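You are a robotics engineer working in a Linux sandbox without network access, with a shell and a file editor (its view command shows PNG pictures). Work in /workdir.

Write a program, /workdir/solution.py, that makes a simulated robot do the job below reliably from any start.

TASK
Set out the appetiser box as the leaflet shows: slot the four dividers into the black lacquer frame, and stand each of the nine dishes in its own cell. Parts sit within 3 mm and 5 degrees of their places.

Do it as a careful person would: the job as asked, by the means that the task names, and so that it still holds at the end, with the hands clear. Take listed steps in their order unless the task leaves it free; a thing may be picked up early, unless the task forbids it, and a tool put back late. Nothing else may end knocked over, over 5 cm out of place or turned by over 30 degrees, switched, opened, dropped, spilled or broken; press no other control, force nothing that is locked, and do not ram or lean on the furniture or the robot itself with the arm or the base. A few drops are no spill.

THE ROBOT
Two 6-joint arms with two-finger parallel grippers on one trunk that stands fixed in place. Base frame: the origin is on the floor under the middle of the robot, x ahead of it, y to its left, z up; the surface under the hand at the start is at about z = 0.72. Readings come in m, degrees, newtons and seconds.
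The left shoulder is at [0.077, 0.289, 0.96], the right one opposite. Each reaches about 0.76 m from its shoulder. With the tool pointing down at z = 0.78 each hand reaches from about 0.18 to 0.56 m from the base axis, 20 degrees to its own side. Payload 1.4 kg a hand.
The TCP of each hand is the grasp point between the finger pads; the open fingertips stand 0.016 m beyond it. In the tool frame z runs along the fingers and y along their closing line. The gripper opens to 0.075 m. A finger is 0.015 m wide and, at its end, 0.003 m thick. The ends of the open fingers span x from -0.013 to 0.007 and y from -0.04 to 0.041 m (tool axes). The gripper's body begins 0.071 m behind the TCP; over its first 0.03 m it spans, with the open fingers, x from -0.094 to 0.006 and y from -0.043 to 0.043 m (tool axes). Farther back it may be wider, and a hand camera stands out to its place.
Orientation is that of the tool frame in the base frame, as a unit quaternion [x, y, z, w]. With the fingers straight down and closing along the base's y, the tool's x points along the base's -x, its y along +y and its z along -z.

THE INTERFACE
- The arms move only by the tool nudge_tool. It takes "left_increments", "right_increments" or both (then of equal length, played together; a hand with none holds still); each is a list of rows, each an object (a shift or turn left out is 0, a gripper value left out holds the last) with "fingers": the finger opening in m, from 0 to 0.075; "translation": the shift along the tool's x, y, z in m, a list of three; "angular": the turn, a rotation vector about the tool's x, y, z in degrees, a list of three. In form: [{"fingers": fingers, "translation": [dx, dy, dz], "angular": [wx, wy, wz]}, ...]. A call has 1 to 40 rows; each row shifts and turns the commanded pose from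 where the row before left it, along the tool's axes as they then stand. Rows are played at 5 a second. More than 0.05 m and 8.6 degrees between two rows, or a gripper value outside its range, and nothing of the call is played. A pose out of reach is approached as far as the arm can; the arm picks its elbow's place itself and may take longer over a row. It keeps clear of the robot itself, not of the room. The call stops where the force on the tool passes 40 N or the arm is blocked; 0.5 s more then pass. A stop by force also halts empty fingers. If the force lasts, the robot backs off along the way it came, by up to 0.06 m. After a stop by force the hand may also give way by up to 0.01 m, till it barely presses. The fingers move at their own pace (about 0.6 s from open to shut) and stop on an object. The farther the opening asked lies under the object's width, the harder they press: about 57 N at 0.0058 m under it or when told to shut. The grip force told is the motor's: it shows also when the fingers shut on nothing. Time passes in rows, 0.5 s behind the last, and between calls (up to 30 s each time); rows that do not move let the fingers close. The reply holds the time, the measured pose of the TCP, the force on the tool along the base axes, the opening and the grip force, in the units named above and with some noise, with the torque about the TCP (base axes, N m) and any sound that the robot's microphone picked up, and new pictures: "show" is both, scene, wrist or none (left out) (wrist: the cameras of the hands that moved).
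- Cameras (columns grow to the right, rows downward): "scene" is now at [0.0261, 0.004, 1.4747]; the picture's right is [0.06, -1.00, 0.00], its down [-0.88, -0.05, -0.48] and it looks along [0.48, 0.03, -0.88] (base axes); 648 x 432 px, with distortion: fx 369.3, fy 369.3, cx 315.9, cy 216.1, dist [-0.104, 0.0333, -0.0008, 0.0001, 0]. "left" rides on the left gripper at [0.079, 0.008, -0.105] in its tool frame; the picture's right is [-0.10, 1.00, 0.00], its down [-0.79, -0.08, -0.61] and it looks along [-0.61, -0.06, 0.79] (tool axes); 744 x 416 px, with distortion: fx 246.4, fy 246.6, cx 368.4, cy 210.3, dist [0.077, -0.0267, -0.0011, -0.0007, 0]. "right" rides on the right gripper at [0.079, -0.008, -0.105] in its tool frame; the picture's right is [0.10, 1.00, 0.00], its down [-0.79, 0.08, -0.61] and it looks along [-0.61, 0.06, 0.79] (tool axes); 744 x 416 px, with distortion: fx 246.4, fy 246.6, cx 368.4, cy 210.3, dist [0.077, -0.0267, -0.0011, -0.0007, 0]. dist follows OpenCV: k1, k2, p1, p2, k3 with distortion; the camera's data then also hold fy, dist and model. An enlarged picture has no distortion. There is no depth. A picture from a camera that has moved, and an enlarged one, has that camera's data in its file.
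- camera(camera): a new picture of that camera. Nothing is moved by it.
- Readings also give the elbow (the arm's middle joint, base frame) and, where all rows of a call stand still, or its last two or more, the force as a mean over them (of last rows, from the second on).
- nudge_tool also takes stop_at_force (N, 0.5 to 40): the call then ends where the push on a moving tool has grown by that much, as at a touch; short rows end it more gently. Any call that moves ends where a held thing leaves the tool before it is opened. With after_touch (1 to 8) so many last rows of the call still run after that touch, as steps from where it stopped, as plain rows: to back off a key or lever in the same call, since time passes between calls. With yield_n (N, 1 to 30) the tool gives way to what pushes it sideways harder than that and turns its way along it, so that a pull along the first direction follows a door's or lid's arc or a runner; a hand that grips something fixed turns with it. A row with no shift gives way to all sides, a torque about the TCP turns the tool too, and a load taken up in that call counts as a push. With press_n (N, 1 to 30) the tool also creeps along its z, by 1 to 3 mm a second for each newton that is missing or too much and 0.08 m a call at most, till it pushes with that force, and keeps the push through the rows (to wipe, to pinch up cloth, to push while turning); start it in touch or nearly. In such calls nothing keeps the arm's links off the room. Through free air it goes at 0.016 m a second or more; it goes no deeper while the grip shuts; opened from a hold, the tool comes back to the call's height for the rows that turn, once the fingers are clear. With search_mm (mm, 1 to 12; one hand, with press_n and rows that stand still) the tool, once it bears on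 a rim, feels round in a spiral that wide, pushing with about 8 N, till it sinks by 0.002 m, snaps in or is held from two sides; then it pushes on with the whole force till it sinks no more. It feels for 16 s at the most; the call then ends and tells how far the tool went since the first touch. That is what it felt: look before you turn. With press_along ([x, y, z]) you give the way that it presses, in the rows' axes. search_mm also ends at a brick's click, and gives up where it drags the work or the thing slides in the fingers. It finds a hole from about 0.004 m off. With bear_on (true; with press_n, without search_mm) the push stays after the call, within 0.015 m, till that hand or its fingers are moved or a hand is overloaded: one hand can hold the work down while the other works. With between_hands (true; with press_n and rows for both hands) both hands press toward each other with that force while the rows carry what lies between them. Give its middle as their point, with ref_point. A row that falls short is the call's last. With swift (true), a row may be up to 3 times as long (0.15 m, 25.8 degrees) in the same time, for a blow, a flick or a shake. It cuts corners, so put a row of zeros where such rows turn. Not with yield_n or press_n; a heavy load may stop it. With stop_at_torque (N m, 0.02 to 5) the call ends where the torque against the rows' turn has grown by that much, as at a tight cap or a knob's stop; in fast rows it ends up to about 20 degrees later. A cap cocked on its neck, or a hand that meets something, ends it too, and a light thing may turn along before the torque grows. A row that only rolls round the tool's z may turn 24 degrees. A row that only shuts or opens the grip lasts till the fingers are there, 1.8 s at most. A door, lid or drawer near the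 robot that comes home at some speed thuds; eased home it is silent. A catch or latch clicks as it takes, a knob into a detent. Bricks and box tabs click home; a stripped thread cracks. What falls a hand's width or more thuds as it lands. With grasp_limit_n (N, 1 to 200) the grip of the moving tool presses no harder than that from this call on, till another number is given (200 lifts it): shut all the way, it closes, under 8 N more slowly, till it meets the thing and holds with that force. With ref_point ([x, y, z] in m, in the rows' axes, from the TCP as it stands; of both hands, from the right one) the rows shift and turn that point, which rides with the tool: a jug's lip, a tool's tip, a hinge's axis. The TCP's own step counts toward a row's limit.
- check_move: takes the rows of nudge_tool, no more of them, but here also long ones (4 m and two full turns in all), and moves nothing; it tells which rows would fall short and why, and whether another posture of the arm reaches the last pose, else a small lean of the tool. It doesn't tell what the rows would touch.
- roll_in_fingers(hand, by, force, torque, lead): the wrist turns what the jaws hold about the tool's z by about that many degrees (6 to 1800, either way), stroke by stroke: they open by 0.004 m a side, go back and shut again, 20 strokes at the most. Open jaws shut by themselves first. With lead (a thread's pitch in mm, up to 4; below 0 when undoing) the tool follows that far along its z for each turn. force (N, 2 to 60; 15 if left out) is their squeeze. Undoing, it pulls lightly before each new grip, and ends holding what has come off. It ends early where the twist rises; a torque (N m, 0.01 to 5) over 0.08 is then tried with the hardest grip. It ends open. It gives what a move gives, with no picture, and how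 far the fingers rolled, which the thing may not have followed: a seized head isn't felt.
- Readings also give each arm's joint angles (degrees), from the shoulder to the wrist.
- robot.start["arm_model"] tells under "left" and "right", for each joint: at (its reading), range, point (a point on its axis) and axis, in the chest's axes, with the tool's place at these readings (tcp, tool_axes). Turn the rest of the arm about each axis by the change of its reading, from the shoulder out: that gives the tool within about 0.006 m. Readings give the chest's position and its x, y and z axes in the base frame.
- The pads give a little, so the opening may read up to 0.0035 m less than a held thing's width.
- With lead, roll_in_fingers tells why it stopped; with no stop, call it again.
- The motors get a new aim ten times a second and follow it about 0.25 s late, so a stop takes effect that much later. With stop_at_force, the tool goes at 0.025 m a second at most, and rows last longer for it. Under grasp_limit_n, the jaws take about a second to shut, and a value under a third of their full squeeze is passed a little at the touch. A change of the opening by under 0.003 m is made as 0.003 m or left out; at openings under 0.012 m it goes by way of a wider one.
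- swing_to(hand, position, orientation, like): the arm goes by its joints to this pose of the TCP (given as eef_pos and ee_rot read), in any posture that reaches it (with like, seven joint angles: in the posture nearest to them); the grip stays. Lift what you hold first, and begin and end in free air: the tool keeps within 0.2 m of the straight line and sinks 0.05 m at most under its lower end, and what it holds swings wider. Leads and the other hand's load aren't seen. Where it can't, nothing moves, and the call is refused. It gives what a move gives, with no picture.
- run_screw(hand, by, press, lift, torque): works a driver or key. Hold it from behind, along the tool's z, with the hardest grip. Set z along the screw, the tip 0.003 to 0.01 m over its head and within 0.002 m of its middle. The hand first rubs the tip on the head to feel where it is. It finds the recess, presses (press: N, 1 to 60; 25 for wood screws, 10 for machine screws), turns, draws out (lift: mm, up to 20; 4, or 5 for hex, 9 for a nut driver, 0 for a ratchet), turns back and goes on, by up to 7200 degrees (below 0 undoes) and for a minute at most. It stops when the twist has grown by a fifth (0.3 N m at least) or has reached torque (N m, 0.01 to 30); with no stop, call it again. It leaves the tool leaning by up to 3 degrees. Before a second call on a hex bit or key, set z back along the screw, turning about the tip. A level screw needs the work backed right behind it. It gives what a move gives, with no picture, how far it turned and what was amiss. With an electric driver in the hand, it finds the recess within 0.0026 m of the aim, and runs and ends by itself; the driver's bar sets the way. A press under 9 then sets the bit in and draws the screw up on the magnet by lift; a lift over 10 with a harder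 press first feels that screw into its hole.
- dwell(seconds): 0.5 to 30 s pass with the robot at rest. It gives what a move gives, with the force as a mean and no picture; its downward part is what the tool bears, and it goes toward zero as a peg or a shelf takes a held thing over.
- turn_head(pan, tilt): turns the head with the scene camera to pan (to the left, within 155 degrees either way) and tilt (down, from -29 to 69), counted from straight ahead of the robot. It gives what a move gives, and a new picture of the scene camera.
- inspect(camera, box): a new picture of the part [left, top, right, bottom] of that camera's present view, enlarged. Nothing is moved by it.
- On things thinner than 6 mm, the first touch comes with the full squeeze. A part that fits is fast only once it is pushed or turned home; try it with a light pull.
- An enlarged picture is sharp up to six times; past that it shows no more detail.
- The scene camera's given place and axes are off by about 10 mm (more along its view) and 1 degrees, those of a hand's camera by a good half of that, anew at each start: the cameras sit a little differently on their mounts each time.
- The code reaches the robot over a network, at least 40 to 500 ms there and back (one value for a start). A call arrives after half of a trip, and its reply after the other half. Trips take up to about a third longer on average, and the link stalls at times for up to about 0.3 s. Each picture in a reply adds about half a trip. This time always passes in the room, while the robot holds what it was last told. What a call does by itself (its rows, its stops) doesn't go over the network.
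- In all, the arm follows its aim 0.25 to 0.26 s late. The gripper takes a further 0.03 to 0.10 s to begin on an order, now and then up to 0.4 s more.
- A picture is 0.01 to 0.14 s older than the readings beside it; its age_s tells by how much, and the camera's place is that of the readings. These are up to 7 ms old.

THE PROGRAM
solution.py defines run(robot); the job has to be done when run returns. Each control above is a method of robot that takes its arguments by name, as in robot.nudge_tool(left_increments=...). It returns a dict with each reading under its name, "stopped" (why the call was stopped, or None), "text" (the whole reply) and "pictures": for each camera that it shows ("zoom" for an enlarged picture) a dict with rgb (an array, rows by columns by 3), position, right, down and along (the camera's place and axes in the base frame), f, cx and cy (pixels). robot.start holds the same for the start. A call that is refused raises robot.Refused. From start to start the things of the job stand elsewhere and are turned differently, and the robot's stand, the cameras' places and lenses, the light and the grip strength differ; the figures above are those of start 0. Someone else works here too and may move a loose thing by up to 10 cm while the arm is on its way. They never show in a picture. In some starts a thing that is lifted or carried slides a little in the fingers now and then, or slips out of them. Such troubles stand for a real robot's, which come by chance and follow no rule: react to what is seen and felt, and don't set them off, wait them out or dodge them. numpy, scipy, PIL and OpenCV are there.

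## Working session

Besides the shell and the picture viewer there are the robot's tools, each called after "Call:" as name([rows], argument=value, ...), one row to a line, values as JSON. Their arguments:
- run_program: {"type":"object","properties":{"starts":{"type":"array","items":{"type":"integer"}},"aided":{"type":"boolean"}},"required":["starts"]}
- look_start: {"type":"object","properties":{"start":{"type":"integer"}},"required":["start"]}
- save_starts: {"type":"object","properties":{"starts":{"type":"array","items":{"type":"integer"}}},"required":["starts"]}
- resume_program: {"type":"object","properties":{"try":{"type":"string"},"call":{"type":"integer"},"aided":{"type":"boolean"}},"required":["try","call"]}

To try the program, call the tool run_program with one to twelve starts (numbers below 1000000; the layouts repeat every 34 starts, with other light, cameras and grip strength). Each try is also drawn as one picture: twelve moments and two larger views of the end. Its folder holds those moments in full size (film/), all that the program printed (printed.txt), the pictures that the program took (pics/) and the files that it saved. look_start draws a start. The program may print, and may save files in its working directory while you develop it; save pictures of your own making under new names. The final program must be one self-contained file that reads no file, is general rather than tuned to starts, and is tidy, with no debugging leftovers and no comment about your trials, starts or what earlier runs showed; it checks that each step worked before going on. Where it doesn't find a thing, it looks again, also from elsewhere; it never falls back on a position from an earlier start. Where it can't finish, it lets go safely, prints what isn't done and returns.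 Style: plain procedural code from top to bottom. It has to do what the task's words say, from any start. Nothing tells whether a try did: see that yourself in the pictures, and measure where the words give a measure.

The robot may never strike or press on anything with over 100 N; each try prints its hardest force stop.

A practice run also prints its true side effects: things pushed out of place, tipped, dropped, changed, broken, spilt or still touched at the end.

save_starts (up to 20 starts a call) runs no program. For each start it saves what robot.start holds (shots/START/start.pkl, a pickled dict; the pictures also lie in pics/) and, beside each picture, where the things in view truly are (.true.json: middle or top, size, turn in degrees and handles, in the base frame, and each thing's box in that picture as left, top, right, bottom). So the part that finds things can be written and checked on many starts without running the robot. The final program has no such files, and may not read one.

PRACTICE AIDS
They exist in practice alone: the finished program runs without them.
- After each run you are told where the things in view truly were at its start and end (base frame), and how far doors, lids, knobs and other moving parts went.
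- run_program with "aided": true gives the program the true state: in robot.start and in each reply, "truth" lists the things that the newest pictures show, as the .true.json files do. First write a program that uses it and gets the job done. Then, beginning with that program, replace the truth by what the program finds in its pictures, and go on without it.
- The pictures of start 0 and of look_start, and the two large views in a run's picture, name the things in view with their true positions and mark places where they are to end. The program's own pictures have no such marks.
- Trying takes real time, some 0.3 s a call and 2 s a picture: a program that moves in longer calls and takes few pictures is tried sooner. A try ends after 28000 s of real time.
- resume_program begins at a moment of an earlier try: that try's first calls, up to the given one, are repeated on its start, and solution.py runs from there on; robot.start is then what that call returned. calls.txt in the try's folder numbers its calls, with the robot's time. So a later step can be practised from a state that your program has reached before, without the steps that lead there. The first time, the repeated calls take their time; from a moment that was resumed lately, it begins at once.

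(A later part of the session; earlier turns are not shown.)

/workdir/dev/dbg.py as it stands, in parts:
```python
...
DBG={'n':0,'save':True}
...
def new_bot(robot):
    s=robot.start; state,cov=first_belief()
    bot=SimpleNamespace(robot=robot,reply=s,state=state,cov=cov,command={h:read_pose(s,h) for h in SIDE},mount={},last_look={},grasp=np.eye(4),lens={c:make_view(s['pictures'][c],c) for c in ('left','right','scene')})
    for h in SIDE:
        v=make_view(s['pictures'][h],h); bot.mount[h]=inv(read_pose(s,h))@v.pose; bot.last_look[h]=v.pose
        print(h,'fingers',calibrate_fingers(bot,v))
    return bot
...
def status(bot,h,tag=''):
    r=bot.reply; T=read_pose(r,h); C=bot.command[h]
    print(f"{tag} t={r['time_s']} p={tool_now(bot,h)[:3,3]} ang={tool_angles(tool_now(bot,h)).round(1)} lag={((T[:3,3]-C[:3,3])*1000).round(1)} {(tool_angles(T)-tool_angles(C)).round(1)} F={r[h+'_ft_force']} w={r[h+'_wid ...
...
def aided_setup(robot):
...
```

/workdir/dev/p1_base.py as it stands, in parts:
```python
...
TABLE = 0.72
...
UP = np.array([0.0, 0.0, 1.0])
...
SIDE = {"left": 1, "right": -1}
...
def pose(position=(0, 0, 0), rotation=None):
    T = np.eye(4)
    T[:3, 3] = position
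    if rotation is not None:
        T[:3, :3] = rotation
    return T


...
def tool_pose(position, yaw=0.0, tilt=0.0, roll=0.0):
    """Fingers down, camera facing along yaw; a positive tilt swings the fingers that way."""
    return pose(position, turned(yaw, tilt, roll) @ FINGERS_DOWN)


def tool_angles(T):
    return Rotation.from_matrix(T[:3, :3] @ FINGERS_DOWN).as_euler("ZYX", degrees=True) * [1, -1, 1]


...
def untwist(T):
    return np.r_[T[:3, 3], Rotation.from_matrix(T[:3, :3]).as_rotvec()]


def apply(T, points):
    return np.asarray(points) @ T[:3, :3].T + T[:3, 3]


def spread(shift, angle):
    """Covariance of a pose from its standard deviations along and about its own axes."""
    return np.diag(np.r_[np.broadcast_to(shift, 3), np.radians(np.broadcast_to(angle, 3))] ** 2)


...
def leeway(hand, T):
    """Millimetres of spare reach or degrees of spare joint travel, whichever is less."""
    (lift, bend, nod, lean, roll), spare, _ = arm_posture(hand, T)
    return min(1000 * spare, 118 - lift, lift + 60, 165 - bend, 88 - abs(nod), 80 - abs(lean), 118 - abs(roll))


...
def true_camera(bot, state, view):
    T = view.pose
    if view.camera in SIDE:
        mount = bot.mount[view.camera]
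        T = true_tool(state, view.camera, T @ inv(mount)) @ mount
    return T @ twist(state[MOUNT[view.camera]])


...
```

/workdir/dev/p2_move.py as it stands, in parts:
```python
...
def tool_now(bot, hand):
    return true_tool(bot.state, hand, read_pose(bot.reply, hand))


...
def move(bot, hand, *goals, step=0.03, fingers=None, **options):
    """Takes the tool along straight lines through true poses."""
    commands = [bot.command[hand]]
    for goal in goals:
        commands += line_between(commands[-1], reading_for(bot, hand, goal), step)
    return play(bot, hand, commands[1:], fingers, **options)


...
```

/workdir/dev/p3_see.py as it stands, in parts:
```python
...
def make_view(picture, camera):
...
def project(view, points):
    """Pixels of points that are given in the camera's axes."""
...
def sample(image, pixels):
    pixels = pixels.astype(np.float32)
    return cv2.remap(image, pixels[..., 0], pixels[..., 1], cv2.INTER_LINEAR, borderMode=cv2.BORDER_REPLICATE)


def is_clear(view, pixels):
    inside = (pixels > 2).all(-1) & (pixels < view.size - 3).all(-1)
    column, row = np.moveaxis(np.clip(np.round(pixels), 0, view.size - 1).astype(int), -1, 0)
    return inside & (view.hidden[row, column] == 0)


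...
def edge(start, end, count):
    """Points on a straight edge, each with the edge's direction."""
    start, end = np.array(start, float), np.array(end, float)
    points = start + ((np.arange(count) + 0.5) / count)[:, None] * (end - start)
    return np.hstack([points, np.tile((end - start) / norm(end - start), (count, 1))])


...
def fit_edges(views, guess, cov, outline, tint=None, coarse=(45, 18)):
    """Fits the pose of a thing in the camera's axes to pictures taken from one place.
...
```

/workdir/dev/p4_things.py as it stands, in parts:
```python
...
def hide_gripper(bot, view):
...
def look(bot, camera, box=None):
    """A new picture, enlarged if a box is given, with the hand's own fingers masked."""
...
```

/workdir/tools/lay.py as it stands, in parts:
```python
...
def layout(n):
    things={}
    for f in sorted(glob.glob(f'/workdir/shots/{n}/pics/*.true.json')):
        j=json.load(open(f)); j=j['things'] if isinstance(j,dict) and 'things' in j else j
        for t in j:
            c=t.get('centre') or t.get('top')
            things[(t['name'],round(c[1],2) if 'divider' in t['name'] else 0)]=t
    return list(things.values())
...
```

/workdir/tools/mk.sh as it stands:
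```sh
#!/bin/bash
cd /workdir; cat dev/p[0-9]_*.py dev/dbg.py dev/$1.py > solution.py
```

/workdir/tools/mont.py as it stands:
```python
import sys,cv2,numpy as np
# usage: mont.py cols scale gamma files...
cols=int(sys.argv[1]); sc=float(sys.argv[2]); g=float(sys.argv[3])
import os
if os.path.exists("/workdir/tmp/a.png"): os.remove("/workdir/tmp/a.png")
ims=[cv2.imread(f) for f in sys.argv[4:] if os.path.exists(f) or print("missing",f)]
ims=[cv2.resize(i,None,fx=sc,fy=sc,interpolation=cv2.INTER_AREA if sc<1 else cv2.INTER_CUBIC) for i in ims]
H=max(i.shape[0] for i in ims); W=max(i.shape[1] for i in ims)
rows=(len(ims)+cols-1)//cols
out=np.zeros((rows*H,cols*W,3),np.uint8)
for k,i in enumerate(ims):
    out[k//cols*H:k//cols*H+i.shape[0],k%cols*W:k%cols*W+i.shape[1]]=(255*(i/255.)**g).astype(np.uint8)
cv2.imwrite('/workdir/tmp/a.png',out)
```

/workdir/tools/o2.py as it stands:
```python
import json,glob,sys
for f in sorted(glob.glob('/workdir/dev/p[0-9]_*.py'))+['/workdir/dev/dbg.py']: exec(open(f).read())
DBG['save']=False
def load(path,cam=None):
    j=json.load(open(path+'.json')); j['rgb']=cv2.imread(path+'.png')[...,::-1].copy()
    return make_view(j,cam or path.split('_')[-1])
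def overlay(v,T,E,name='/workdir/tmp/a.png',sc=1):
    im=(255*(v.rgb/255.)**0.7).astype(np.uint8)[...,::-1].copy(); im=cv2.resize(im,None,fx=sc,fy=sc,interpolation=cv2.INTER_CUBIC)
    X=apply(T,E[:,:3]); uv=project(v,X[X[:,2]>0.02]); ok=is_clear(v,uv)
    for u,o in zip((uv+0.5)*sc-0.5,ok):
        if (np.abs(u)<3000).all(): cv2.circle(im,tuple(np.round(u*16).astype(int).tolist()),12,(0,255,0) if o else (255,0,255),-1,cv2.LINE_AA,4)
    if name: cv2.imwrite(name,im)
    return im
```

View /workdir/tmp/a.png

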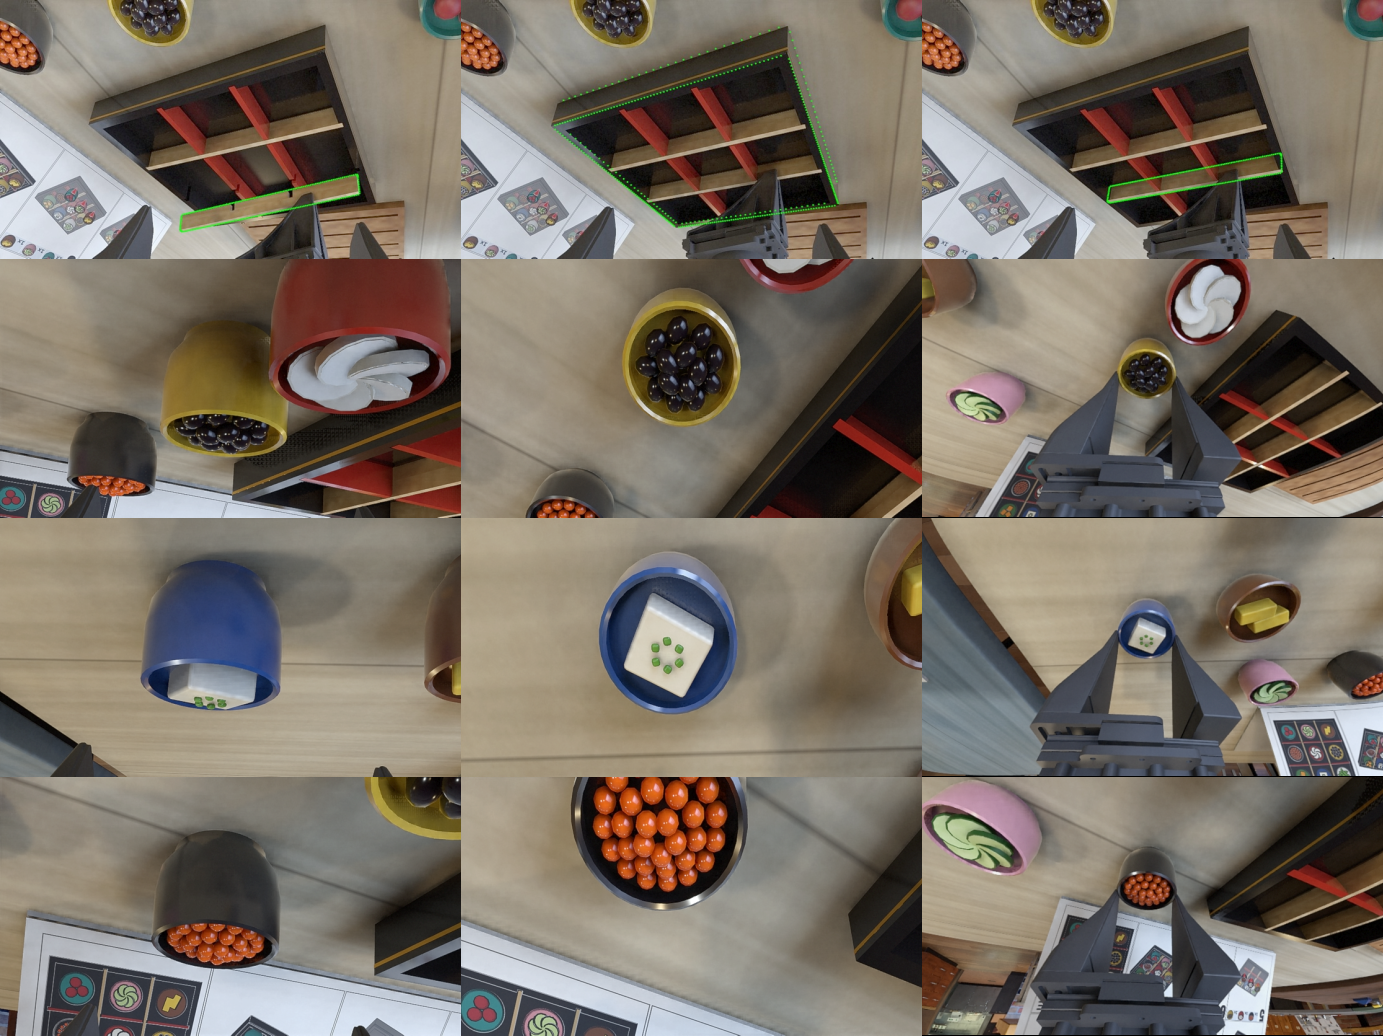

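```bash
cd /workdir && R=runs/015_start65; grep -B4 'home \[-7' $R/printed.txt; N=$(grep -B3 'home \[-7' $R/printed.txt | head -1 | sed 's/.*\[\([0-9]*\)\].*/\1/'); python3 tools/mont.py 2 0.95 1 $R/d0${N}_*.jpg $R/d0$((N+1))_*.jpg $R/d0$((N+2))_*.jpg
```

```text
wiggled [ 0.52 -0.3  13.12  0.15  0.28 -0.23] [-1.1, -1.7, -0.6] [0.03, 0.0, -0.06]
   [58] frame_outline found=207 share=0.74 surprise=4.0
   [59] frame_outline found=251 share=0.63 surprise=3.0
   [60] bar_outline found=200 share=0.78 surprise=9.3
home [-7.71  2.65 -3.34  0.11  0.07  0.06] [-2.0, 3.0, 6.7] [-0.31, -0.07, -0.09]
```

View /workdir/tmp/a.png

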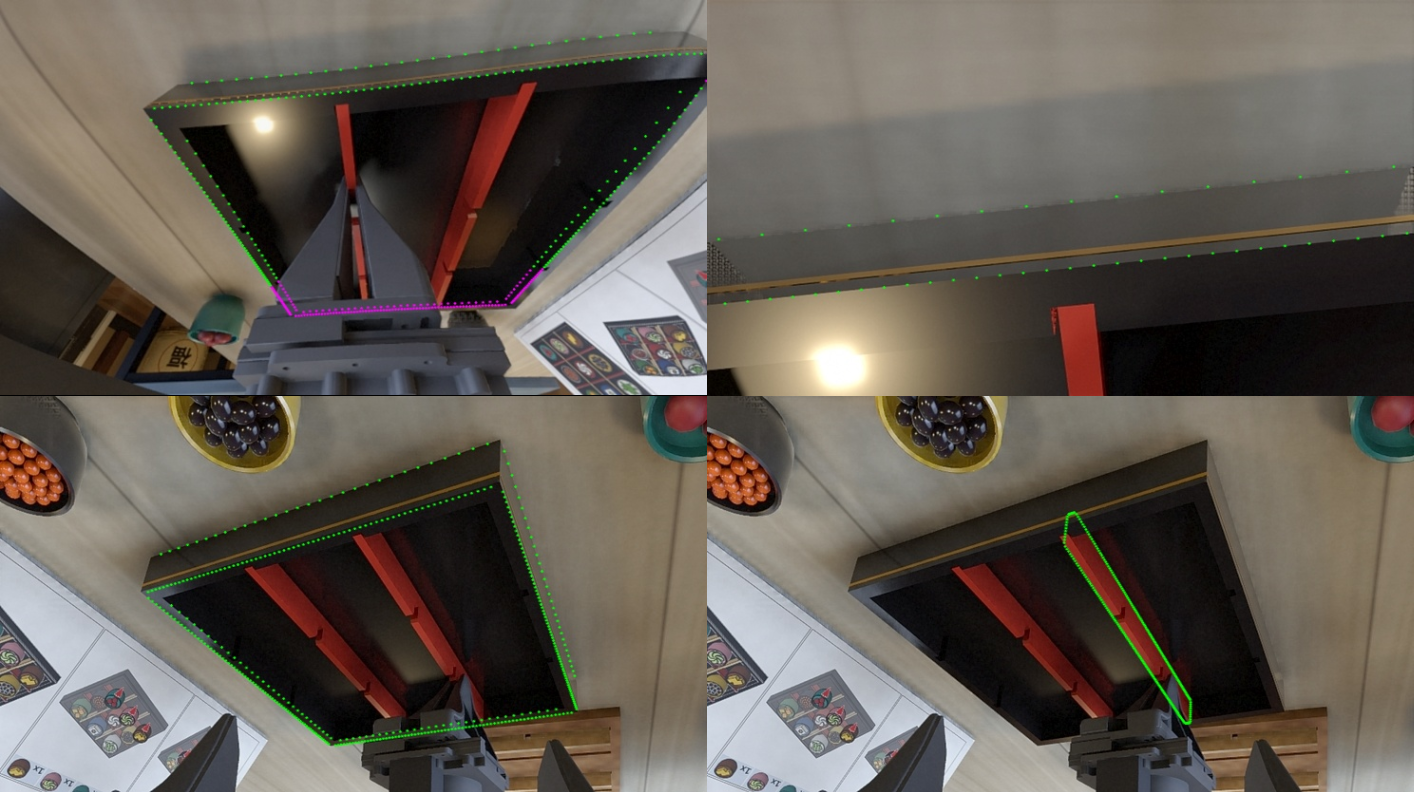

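```bash
cd /workdir && cat > tmp/g.py <<'EOF'
exec(open('/workdir/tools/o2.py').read())
sys.path.insert(0,'/workdir/tools'); from lay import layout
for t in (0,10,20,25,30,35,40,45,50,55,60):
    print(t,[round(max(r for r in np.arange(0.3,0.85,0.001) if leeway('right',tool_pose([0.06+r,-0.3,z],0,t))>=1),3) for z in (0.755,0.765,0.80)],end='; ')
print()
for n in range(34):
    S=np.array([t['centre'][:2] for t in layout(n) if 'dish' in t['name']]); r=np.minimum(norm(S-[0.06,-0.3],axis=1),norm(S-[0.06,0.3],axis=1)); k=np.argsort(-r)[:3]
    if r.max()>0.62: print(n,[(round(r[i],3),i,S[i].round(2).tolist()) for i in k if r[i]>0.62])
PROFILE=np.array([(0.0165,0),(0.0205,0.007),(0.0235,0.014),(0.0253,0.022),(0.026,0.030),(0.026,0.041),(0.025,0.042)])
def mk(PROFILE):
    a=np.linspace(0,2*np.pi,72,endpoint=False)
    P=np.vstack([np.c_[r*np.cos(a),r*np.sin(a),np.full(72,z)] for r,z in PROFILE])
    def outline(eye):
        rays=P-eye; axis=rays.mean(0)/norm(rays.mean(0)); side=np.cross(axis,[0.3,0.5,0.1]); side/=norm(side)
        flat=np.c_[rays@side,rays@np.cross(axis,side)]/(rays@axis)[:,None]
        ring=P[cv2.convexHull(np.float32(flat*1000),returnPoints=False)[:,0]]
        return np.vstack([edge(p,q,max(1,int(norm(np.cross(q-p,axis))/0.002))) for p,q in zip(ring,np.roll(ring,-1,0))])
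    return outline
ims=[]
for f,c in (('204',[0.47,-0.347]),('218',[0.547,-0.087])):
    v=load(f'/workdir/runs/015_start65/pics/{f}_zoom','right'); o=mk(PROFILE)
    fit=fit_edges([v],inv(v.pose)@pose([*c,0.72]),spread(0.008,[0.7,0.7,0.01]),o,None,coarse=(90,30)); print(fit.found,fit.share,(v.pose@fit.pose)[:3,3])
    eye=inv(fit.pose)[:3,3]; d=eye[:2]/norm(eye[:2]); s=np.array([-d[1],d[0],0])
    us=np.arange(-0.033,0.033,0.0001); hs=np.arange(0.058,-0.012,-0.0001); U,H=np.meshgrid(us,hs)
    im=sample(v.rgb,project(v,apply(fit.pose,U[...,None]*s+H[...,None]*UP)))[...,::-1].copy()
    E=o(eye)[:,:3]; n=np.r_[d,0]; t=-(eye@n)/((E-eye)@n); Q=eye+t[:,None]*(E-eye)
    for q in Q: cv2.circle(im,(int((q@s+0.033)*1e4),int((0.058-q[2])*1e4)),1,(0,255,0),-1)
    ims.append(im); print(np.degrees(np.arctan2(eye[2]-0.02,norm(eye[:2]))))
cv2.imwrite('/workdir/tmp/a.png',np.hstack(ims))
EOF
python3 tmp/g.py
```

```text
0 [np.float64(0.491), np.float64(0.49), np.float64(0.485)]; 10 [np.float64(0.533), np.float64(0.532), np.float64(0.527)]; 20 [np.float64(0.575), np.float64(0.575), np.float64(0.57)]; 25 [np.float64(0.597), np.float64(0.596), np.float64(0.592)]; 30 [np.float64(0.617), np.float64(0.617), np.float64(0.613)]; 35 [np.float64(0.637), np.float64(0.637), np.float64(0.634)]; 40 [np.float64(0.657), np.float64(0.656), np.float64(0.654)]; 45 [np.float64(0.675), np.float64(0.675), np.float64(0.673)]; 50 [np.float64(0.691), np.float64(0.691), np.float64(0.691)]; 55 [np.float64(0.706), np.float64(0.707), np.float64(0.707)]; 60 [np.float64(0.72), np.float64(0.72), np.float64(0.722)]; 
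0 [(np.float64(0.663), np.int64(3), [0.7, -0.13])]
6 [(np.float64(0.643), np.int64(1), [0.7, -0.34])]
8 [(np.float64(0.729), np.int64(5), [0.78, -0.2]), (np.float64(0.692), np.int64(8), [0.75, -0.39]), (np.float64(0.63), np.int64(3), [0.68, -0.18])]
13 [(np.float64(0.693), np.int64(8), [0.73, -0.12]), (np.float64(0.646), np.int64(6), [0.7, -0.37])]
15 [(np.float64(0.645), np.int64(7), [0.67, -0.1])]
16 [(np.float64(0.626), np.int64(7), [0.68, -0.34])]
19 [(np.float64(0.723), np.int64(2), [0.73, -0.04])]
21 [(np.float64(0.675), np.int64(3), [0.74, -0.28])]
24 [(np.float64(0.675), np.int64(5), [0.73, -0.21]), (np.float64(0.621), np.int64(0), [0.66, -0.44])]
25 [(np.float64(0.699), np.int64(1), [0.74, -0.12])]
27 [(np.float64(0.663), np.int64(2), [0.72, -0.21]), (np.float64(0.621), np.int64(8), [0.68, -0.29])]
30 [(np.float64(0.646), np.int64(0), [0.71, -0.31])]
66 0.6111111111111112 [ 0.4738 -0.3507  0.7223]
24.502583129374756
61 0.5754716981132075 [ 0.5491 -0.0815  0.7234]
25.434236183571535
```

View /workdir/tmp/a.png

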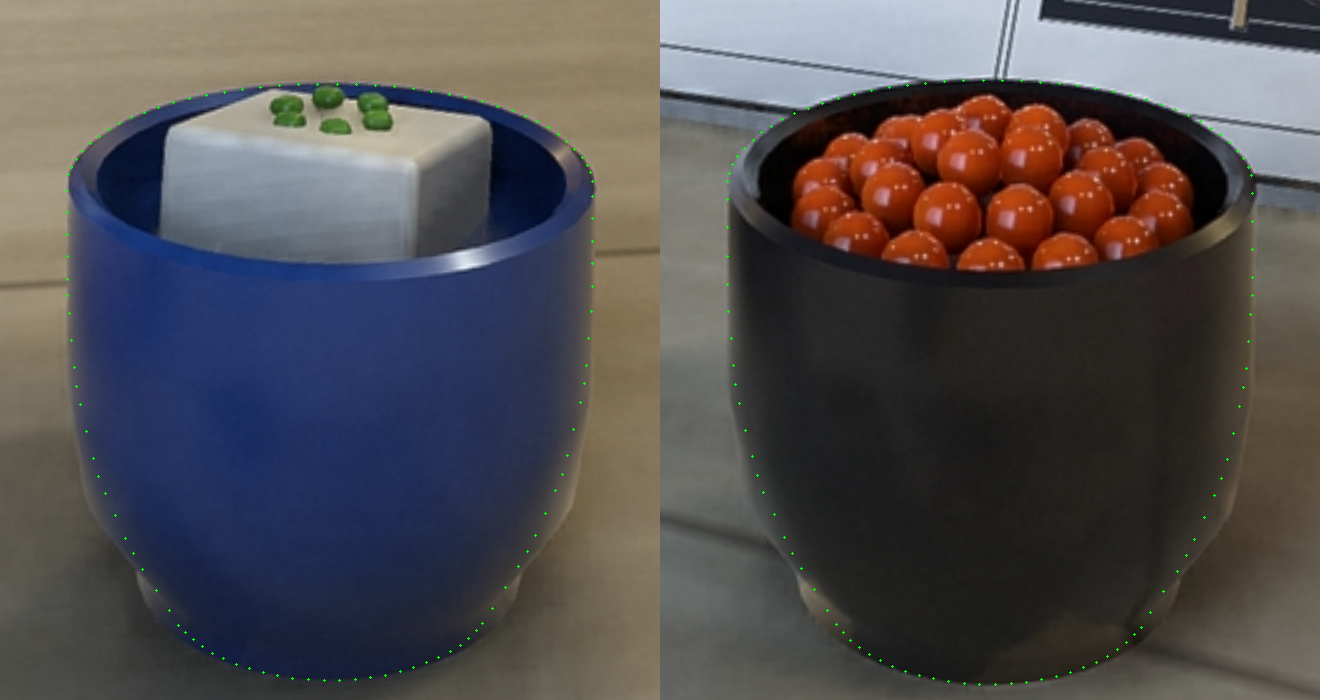

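```bash
cd /workdir && cat > tmp/g.py <<'EOF'
exec(open('/workdir/tools/o2.py').read())
from scipy.optimize import minimize
def mk(PROFILE):
    a=np.linspace(0,2*np.pi,72,endpoint=False)
    P=np.vstack([np.c_[r*np.cos(a),r*np.sin(a),np.full(72,z)] for r,z in PROFILE])
    def outline(eye):
        rays=P-eye; axis=rays.mean(0)/norm(rays.mean(0)); side=np.cross(axis,[0.3,0.5,0.1]); side/=norm(side)
        flat=np.c_[rays@side,rays@np.cross(axis,side)]/(rays@axis)[:,None]
        ring=P[cv2.convexHull(np.float32(flat*1000),returnPoints=False)[:,0]]
        return np.vstack([edge(p,q,max(1,int(norm(np.cross(q-p,axis))/0.002))) for p,q in zip(ring,np.roll(ring,-1,0))])
    return outline
ims=[]
PROFILE=[(0.0185,0),(0.0240,0.012),(0.026,0.027),(0.026,0.0438),(0.0248,0.045)]
for f,c in (('204',[0.47,-0.347]),('218',[0.547,-0.087]),('207',[0.47,-0.347]),('193',[0.427,-0.081])):
    v=load(f'/workdir/runs/015_start65/pics/{f}_zoom','right'); o=mk(PROFILE)
    fit=fit_edges([v],inv(v.pose)@pose([*c,0.72]),spread(0.008,[1,1,0.01]),o,None,coarse=(90,30)); print(fit.found,fit.share,(v.pose@fit.pose)[:3,3],untwist(v.pose@fit.pose)[3:]*57)
    eye=inv(fit.pose)[:3,3]
    im=overlay(v,fit.pose,o(eye),None,2); u=(project(v,apply(fit.pose,np.array([[0,0,0.025]])))[0]*2).astype(int); im=np.pad(im,((300,300),(300,300),(0,0)))
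    ims.append(im[u[1]+10:u[1]+590,u[0]+20:u[0]+580])
cv2.imwrite('/workdir/tmp/a.png',np.vstack([np.hstack(ims[:2]),np.hstack(ims[2:])]))
EOF
python3 tmp/g.py
```

```text
47 0.42727272727272725 [ 0.484  -0.352   0.7166] [ 0.2459 -0.1353  0.    ]
42 0.38181818181818183 [ 0.5585 -0.077   0.7176] [ 0.4496  0.7484 -0.0012]
62 0.7948717948717948 [ 0.4746 -0.3485  0.7142] [-0.0948 -1.2376  0.0004]
42 0.5121951219512195 [ 0.4291 -0.072   0.7064] [-0.6556  0.3487 -0.0016]
```

View /workdir/tmp/a.png

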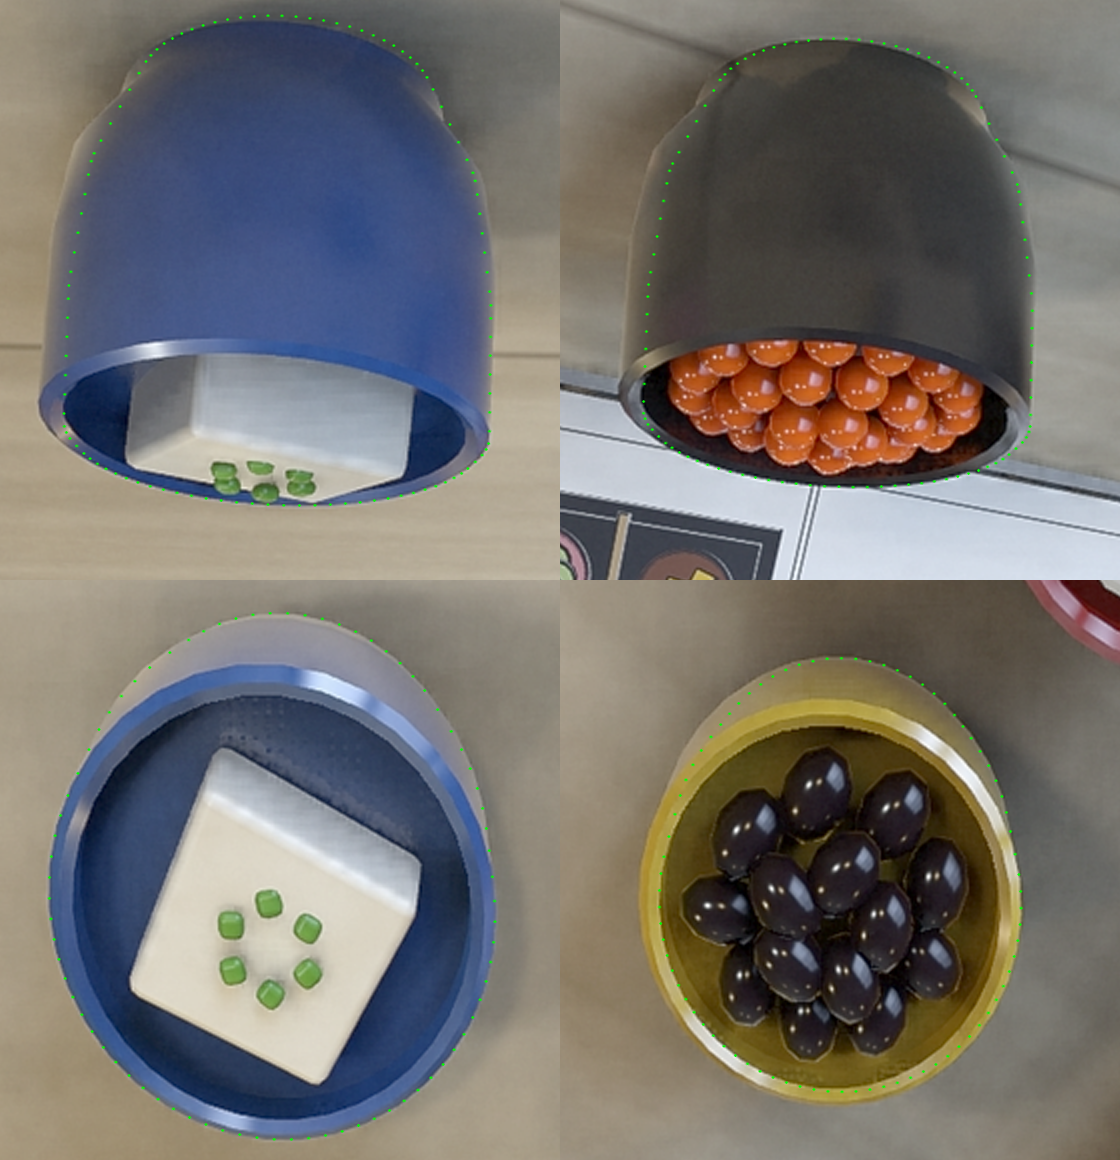

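```bash
cd /workdir && cat > tmp/g.py <<'EOF'
exec(open('/workdir/tools/o2.py').read())
def ring(r,z,n=72):
    a=np.linspace(0,2*np.pi,n,endpoint=False); return np.c_[r*np.cos(a),r*np.sin(a),np.full(n,z),-np.sin(a),np.cos(a),np.zeros(n)]
H=0.043
o=lambda eye:np.vstack([ring(0.026,H),ring(0.023,H)])
ims=[]
for f,c in (('204',[0.47,-0.347]),('218',[0.547,-0.087]),('207',[0.47,-0.347]),('193',[0.427,-0.081])):
    v=load(f'/workdir/runs/015_start65/pics/{f}_zoom','right')
    fit=fit_edges([v],inv(v.pose)@pose([*c,0.72]),spread(0.006,[1,1,0.01]),o,None,coarse=(90,30)); print(fit.found,fit.share,(v.pose@fit.pose)[:3,3],untwist(v.pose@fit.pose)[3:]*57)
    eye=inv(fit.pose)[:3,3]
    E=o(eye)
    if f in('204','218'): E=np.vstack([E[::2],ring(0.018,0.0,40),ring(0.018,0.002,40)])
    im=overlay(v,fit.pose,E,None,2); u=(project(v,apply(fit.pose,np.array([[0,0,0.025]])))[0]*2).astype(int); im=np.pad(im,((300,300),(300,300),(0,0)))
    ims.append(im[u[1]+10:u[1]+590,u[0]+20:u[0]+580])
    rs=np.arange(0.020,0.029,0.00025); a=np.linspace(0,2*np.pi,200); P=np.stack([rs[None]*np.cos(a)[:,None],rs[None]*np.sin(a)[:,None],np.full((200,len(rs)),H)],-1)
    pr=sample(v.tone,project(v,apply(fit.pose,P))); g=norm(np.diff(pr,axis=1),axis=2).mean(0); print(' '.join(f'{r*1000+0.125:.1f}:{x:.2f}' for r,x in zip(rs,g) if x>0.5*g.max()))
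cv2.imwrite('/workdir/tmp/a.png',np.hstack(ims[:2]))
EOF
python3 tmp/g.py
```

```text
82 0.5694444444444444 [ 0.4725 -0.3503  0.7208] [ 1.6679 -1.2167 -0.0017]
22.9:1.14 23.1:1.51 23.4:1.15 25.9:0.89 26.1:0.78
61 0.4236111111111111 [ 0.5592 -0.0799  0.7174] [ 0.7272  0.5076 -0.0008]
20.9:0.53 21.1:0.57 21.4:0.62 21.6:0.66 21.9:0.70 22.1:0.71 22.4:0.73 22.6:0.76 22.9:0.82 23.1:0.77 23.4:0.64 23.6:0.57 24.9:0.56 25.1:0.54 25.4:0.60 25.6:0.87 25.9:1.05 26.1:0.98 26.4:0.80 26.6:0.60
95 0.6597222222222222 [ 0.4741 -0.3483  0.7156] [ 0.049  -0.9062  0.0019]
23.1:2.49 23.4:2.21 25.9:1.89 26.1:1.63
103 0.7152777777777778 [ 0.4273 -0.0739  0.718 ] [ 1.0221 -0.9498 -0.001 ]
22.9:2.14 23.1:3.12
```

View /workdir/tmp/a.png

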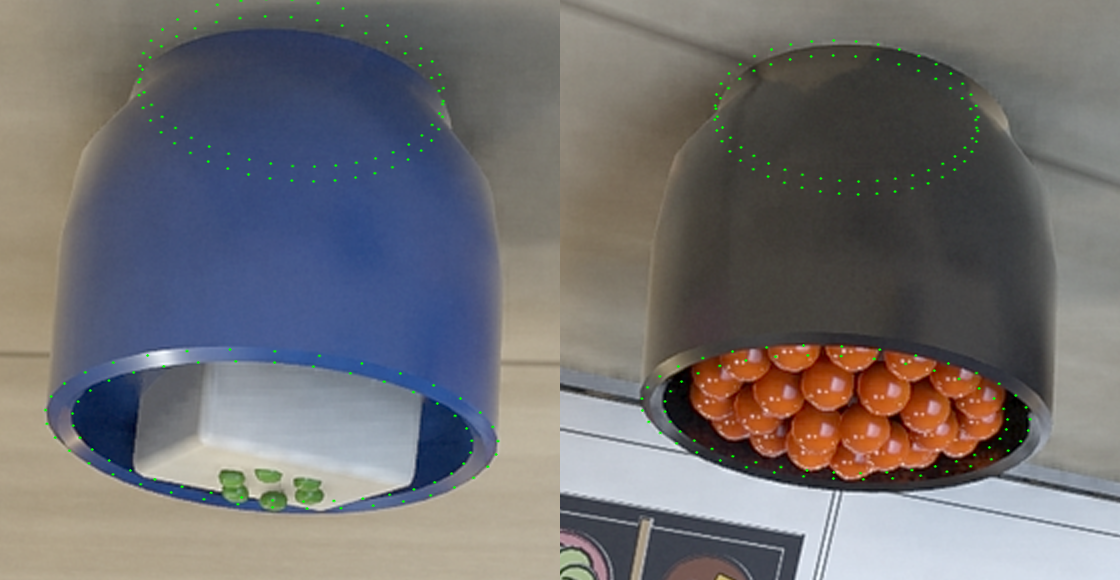

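```bash
cd /workdir && cat > dev/e6.py <<'EOF'
def run(robot):
    DBG['save']=False; DBG['say']=0
    bot,r=aided_setup(robot); h='left'
    for t in (0,50,60,70,80):
        x=0.42+0.002*t
        move(bot,h,tool_pose([x,0.47,0.88],10,t)); z0=0.72+max(0.016,-0.105*np.cos(np.radians(t))+0.079*np.sin(np.radians(t))+0.025)
        move(bot,h,tool_pose([x,0.47,z0+0.035],10,t))
        last=None
        for z in np.arange(z0+0.03,z0-0.03,-0.003):
            move(bot,h,tool_pose([x,0.47,z],10,t)); T=tool_now(bot,h); f=bot.reply[h+'_ft_force'][2]
            if f>7: print(t,'touch',last,(T[2,3]-0.72).round(4),tool_angles(T).round(1),f); break
            last=((T[2,3]-0.72).round(4),f)
        move(bot,h,tool_pose([x,0.47,0.88],10,t))
    move(bot,h,tool_pose([0.42,0.12,0.90],0,0))
    move(bot,'right',tool_pose([0.36,-0.17,0.97],85,62)); status(bot,'right'); status(bot,'left'); look(bot,'right')
    move(bot,h,tool_pose([0.36,0.08,0.90],80,0)); status(bot,'left'); look(bot,'right')
EOF
tools/mk.sh e6
```

```text
(no output)
```

Call:
run_program(starts=[2], aided=true)

```text
start 2: the program ran to its end; ended at 116 s after 109 calls; force stops 0; side effects: none; picture: runs/016_start2/film.png
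truly, at the start (base frame, m): lacquer frame middle [0.45, -0.031, 0.735], turned -86.0 degrees; red divider middle [0.39, 0.298, 0.735], turned 0.0 degrees; pale divider middle [0.39, 0.246, 0.735], turned 0.0 degrees; red divider middle [0.39, 0.194, 0.735], turned 0.0 degrees; pale divider middle [0.39, 0.142, 0.735], turned 0.0 degrees; edamame dish middle [0.608, -0.342, 0.742], turned 167.0 degrees; tofu dish middle [0.505, -0.355, 0.742], turned 154.0 degrees; pumpkin dish middle [0.486, -0.21, 0.742], turned 71.0 degrees; black bean dish middle [0.386, -0.283, 0.742], turned 103.0 degrees; radish dish middle [0.342, -0.37, 0.742], turned 106.0 degrees; roe dish middle [0.247, -0.154, 0.742], turned 110.0 degrees; omelette dish middle [0.231, -0.393, 0.742], turned 145.0 degrees; cucumber dish middle [0.257, -0.299, 0.742], turned -105.0 degrees; plum dish middle [0.336, -0.498, 0.742], turned -51.0 degrees
truly, at the end (base frame, m): lacquer frame middle [0.45, -0.031, 0.735], turned -86.0 degrees; red divider middle [0.39, 0.298, 0.735], turned 0.0 degrees; pale divider middle [0.39, 0.246, 0.735], turned 0.0 degrees; red divider middle [0.39, 0.194, 0.735], turned 0.0 degrees; pale divider middle [0.39, 0.142, 0.735], turned 0.0 degrees; edamame dish middle [0.608, -0.342, 0.742], turned 167.0 degrees; tofu dish middle [0.505, -0.355, 0.742], turned 154.0 degrees; pumpkin dish middle [0.486, -0.21, 0.742], turned 71.0 degrees; black bean dish middle [0.386, -0.283, 0.742], turned 103.0 degrees; radish dish middle [0.342, -0.37, 0.742], turned 106.0 degrees; roe dish middle [0.247, -0.154, 0.742], turned 110.0 degrees; omelette dish middle [0.231, -0.393, 0.742], turned 145.0 degrees; cucumber dish middle [0.257, -0.299, 0.742], turned -105.0 degrees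; plum dish middle [0.336, -0.498, 0.742], turned -51.0 degrees; appetiser leaflet middle [0.727, -0.024, 0.853], turned -94.0 degrees
left fingers True
right fingers True
0 touch (np.float64(0.0147), 6.8) 0.0142 [ 9.9 -0.3  0.4] 11.3
50 touch (np.float64(0.0116), 4.4) 0.0107 [ 9.5 50.3  0.8] 8.7
60 touch (np.float64(0.0244), 1.6) 0.0227 [ 9.2 59.6  0.6] 10.1
70 touch (np.float64(0.0505), 1.2) 0.0492 [ 9.5 69.8  0.3] 12.0
80 touch (np.float64(0.074), 1.4) 0.0733 [ 9.  79.4  0.8] 11.1
 t=112.6 p=[ 0.3607 -0.1706  0.969 ] ang=[84.1 61.7  0.5] lag=[ 0.7 -0.6 -1. ] [-0.9 -0.3  0.5] F=[-2.9, 0.0, -1.0] w=0.075 g=0.1 
 t=112.6 p=[0.4203 0.1197 0.9015] ang=[-0.4  0.3  0.2] lag=[ 0.3 -0.3  1.5] [-0.4  0.3  0.2] F=[-4.2, 1.1, -1.0] w=0.075 g=0.0 
 t=116.0 p=[0.3596 0.0794 0.9015] ang=[79.9  0.2  0.4] lag=[-0.4 -0.6  1.5] [-0.1  0.2  0.4] F=[3.2, -1.2, -0.1] w=0.075 g=0.0
```

```bash
cd /workdir && cat > tmp/g.py <<'EOF'
exec(open('/workdir/tools/o2.py').read())
fs=sorted(glob.glob('/workdir/runs/016_start2/pics/*right.png'))[-2:]
ims=[]
for f,T,ax in zip(fs,(tool_pose([0.4203,0.1197,0.9015],-0.4,0.3),tool_pose([0.3596,0.0794,0.9015],79.9,0.2)),(0,1)):
    v=load(f[:-4]); us=np.arange(-0.16,0.16,0.0005); zs=np.arange(-0.26,0.06,0.0005); U,Z=np.meshgrid(us,zs)
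    P=np.stack([U,0*U,Z],-1) if ax==0 else np.stack([0*U+0.05,U,Z],-1)
    im=sample(v.rgb,project(v,apply(inv(v.pose)@T,P))); im=(255*(im/255.)**0.6).astype(np.uint8)[...,::-1].copy()
    for k in range(0,640,40): im[k,::4]=(0,255,0); im[::4,k]=(0,255,0)
    cv2.circle(im,(320,520),4,(0,0,255),-1); ims.append(im)
cv2.imwrite('/workdir/tmp/a.png',np.hstack(ims))
EOF
python3 tmp/g.py
```

```text
(no output)
```

View /workdir/tmp/a.png

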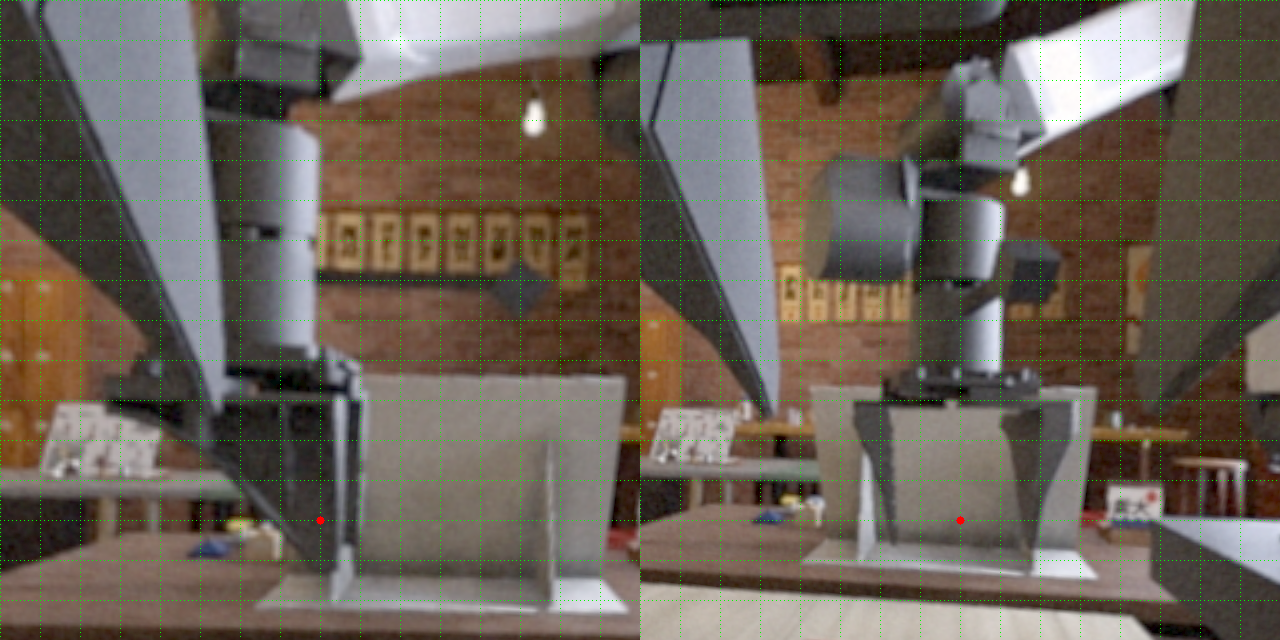

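```bash
cd /workdir && python3 -c "
import cv2
im=cv2.imread('runs/015_start65/film.png'); print(im.shape); h=im.shape[0]; cv2.imwrite('tmp/a.png',im[int(h*0.55):])"; ls runs/015_start65/film
```

```text
(1000, 1280, 3)
00_0s.png
01_18s.png
02_32s.png
03_52s.png
04_63s.png
05_79s.png
06_94s.png
07_113s.png
08_132s.png
09_157s.png
10_176s.png
11_203s.png
```

View /workdir/tmp/a.png

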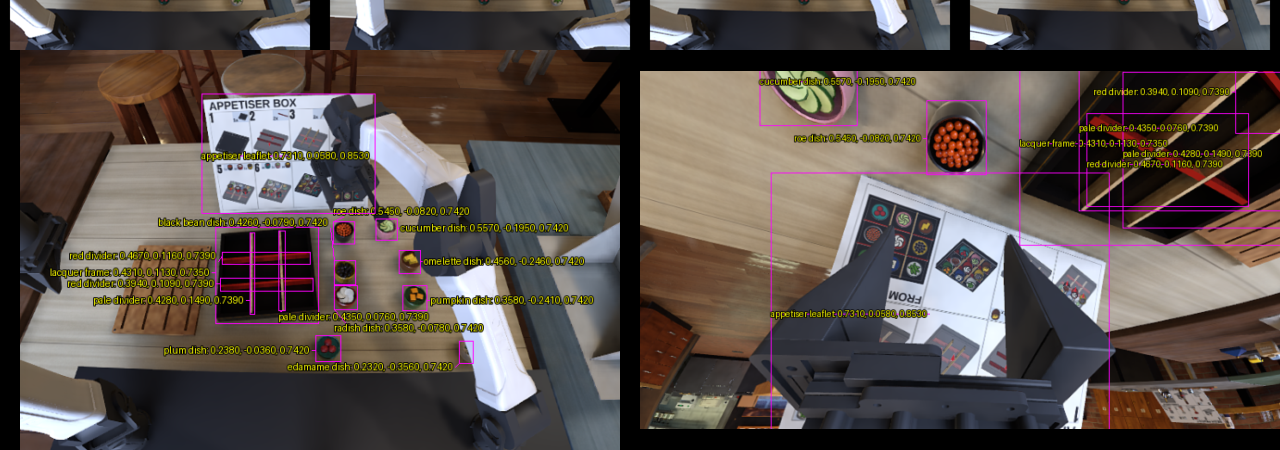

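```bash
cd /workdir && cat > dev/p6_survey.py <<'EOF'


# ---------------------------------------------------------------- finding things on the table

CELL = 0.002
GRID = np.stack(np.meshgrid(np.arange(0.10, 0.90, CELL), np.arange(-0.68, 0.68, CELL), indexing="ij"), -1)


def top_view(bot, view, height):
    """The picture laid onto a level plane over the table, in log colours less the table's own."""
    points = apply(inv(true_camera(bot, bot.state, view)), np.dstack([GRID, np.full(GRID.shape[:2], TABLE + height)]))
    pixels = project(view, points)
    valid = is_clear(view, pixels) & (norm(points[..., :2], axis=2) < 1.75 * points[..., 2])
    colours = sample(np.log(view.rgb.astype(np.float32) + 10), pixels)
    middle = valid & (np.abs(GRID - [0.55, 0]) < [0.24, 0.56]).all(2)
    bright = colours[middle] if middle.any() else colours[0]
    bright = bright[bright.sum(1) >= np.percentile(bright.sum(1), 35)]
    return (colours - np.median(bright, 0)) * valid[..., None], valid


def ring_mean(image, inner, outer):
    reach = int(outer / CELL) + 1
    radius = CELL * np.hypot(*np.mgrid[-reach:reach + 1, -reach:reach + 1])
    ring = np.float32((radius >= inner) & (radius <= outer))
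    return cv2.filter2D(np.float32(image), -1, ring / ring.sum())
EOF
cat > tools/sv.py <<'EOF'
exec(open('/workdir/tools/o2.py').read())
sys.path.insert(0,'/workdir/tools'); from lay import layout
NAMES=['edamame','tofu','pumpkin','black bean','radish','roe','omelette','cucumber','plum']
def shot(n):
    import pickle
    s=pickle.load(open(f'/workdir/shots/{n}/start.pkl','rb'))
    DBG['say']=0
    import io,contextlib
    with contextlib.redirect_stdout(io.StringIO()): bot=new_bot(SimpleNamespace(start=s))
    vs={c:make_view(s['pictures'][c],c) for c in ('scene','left','right')}
    for c in SIDE: hide_gripper(bot,vs[c])
    return bot,vs,layout(n)
EOF
cat > tmp/g.py <<'EOF'
exec(open('/workdir/tools/sv.py').read())
rows={k:[] for k in NAMES}; data=[]
for n in range(0,38):
    bot,vs,L=shot(n)
    for c in ('scene','right'):
        v=vs[c]; im,valid=top_view(bot,v,0.039)
        for t in L:
            if 'dish' not in t['name']: continue
            i,j=np.round((np.array(t['centre'][:2])-GRID[0,0])/CELL).astype(int)
            P=np.pad(im,((30,30),(30,30),(0,0)))[i+3:i+57,j+3:j+57]
            if valid[max(i-15,0):i+15,j-15:j+15].all(): data.append((n,c,t['name'][:-5],P))
import pickle; pickle.dump(data,open('/workdir/tmp/patches.pkl','wb'))
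out=np.zeros((18*54,26*54,3),np.uint8)
for k,name in enumerate(NAMES):
    for r,c in enumerate(('scene','right')):
        ps=[d[3] for d in data if d[1]==c and d[2]==name][:26]
        for i,P in enumerate(ps): out[(2*k+r)*54:(2*k+r+1)*54,i*54:(i+1)*54]=np.clip(np.exp(P[::-1,::-1,::-1])*150-10,0,255)
cv2.imwrite('/workdir/tmp/a.png',out); print(len(data))
EOF
python3 tmp/g.py
```

```text
550
```

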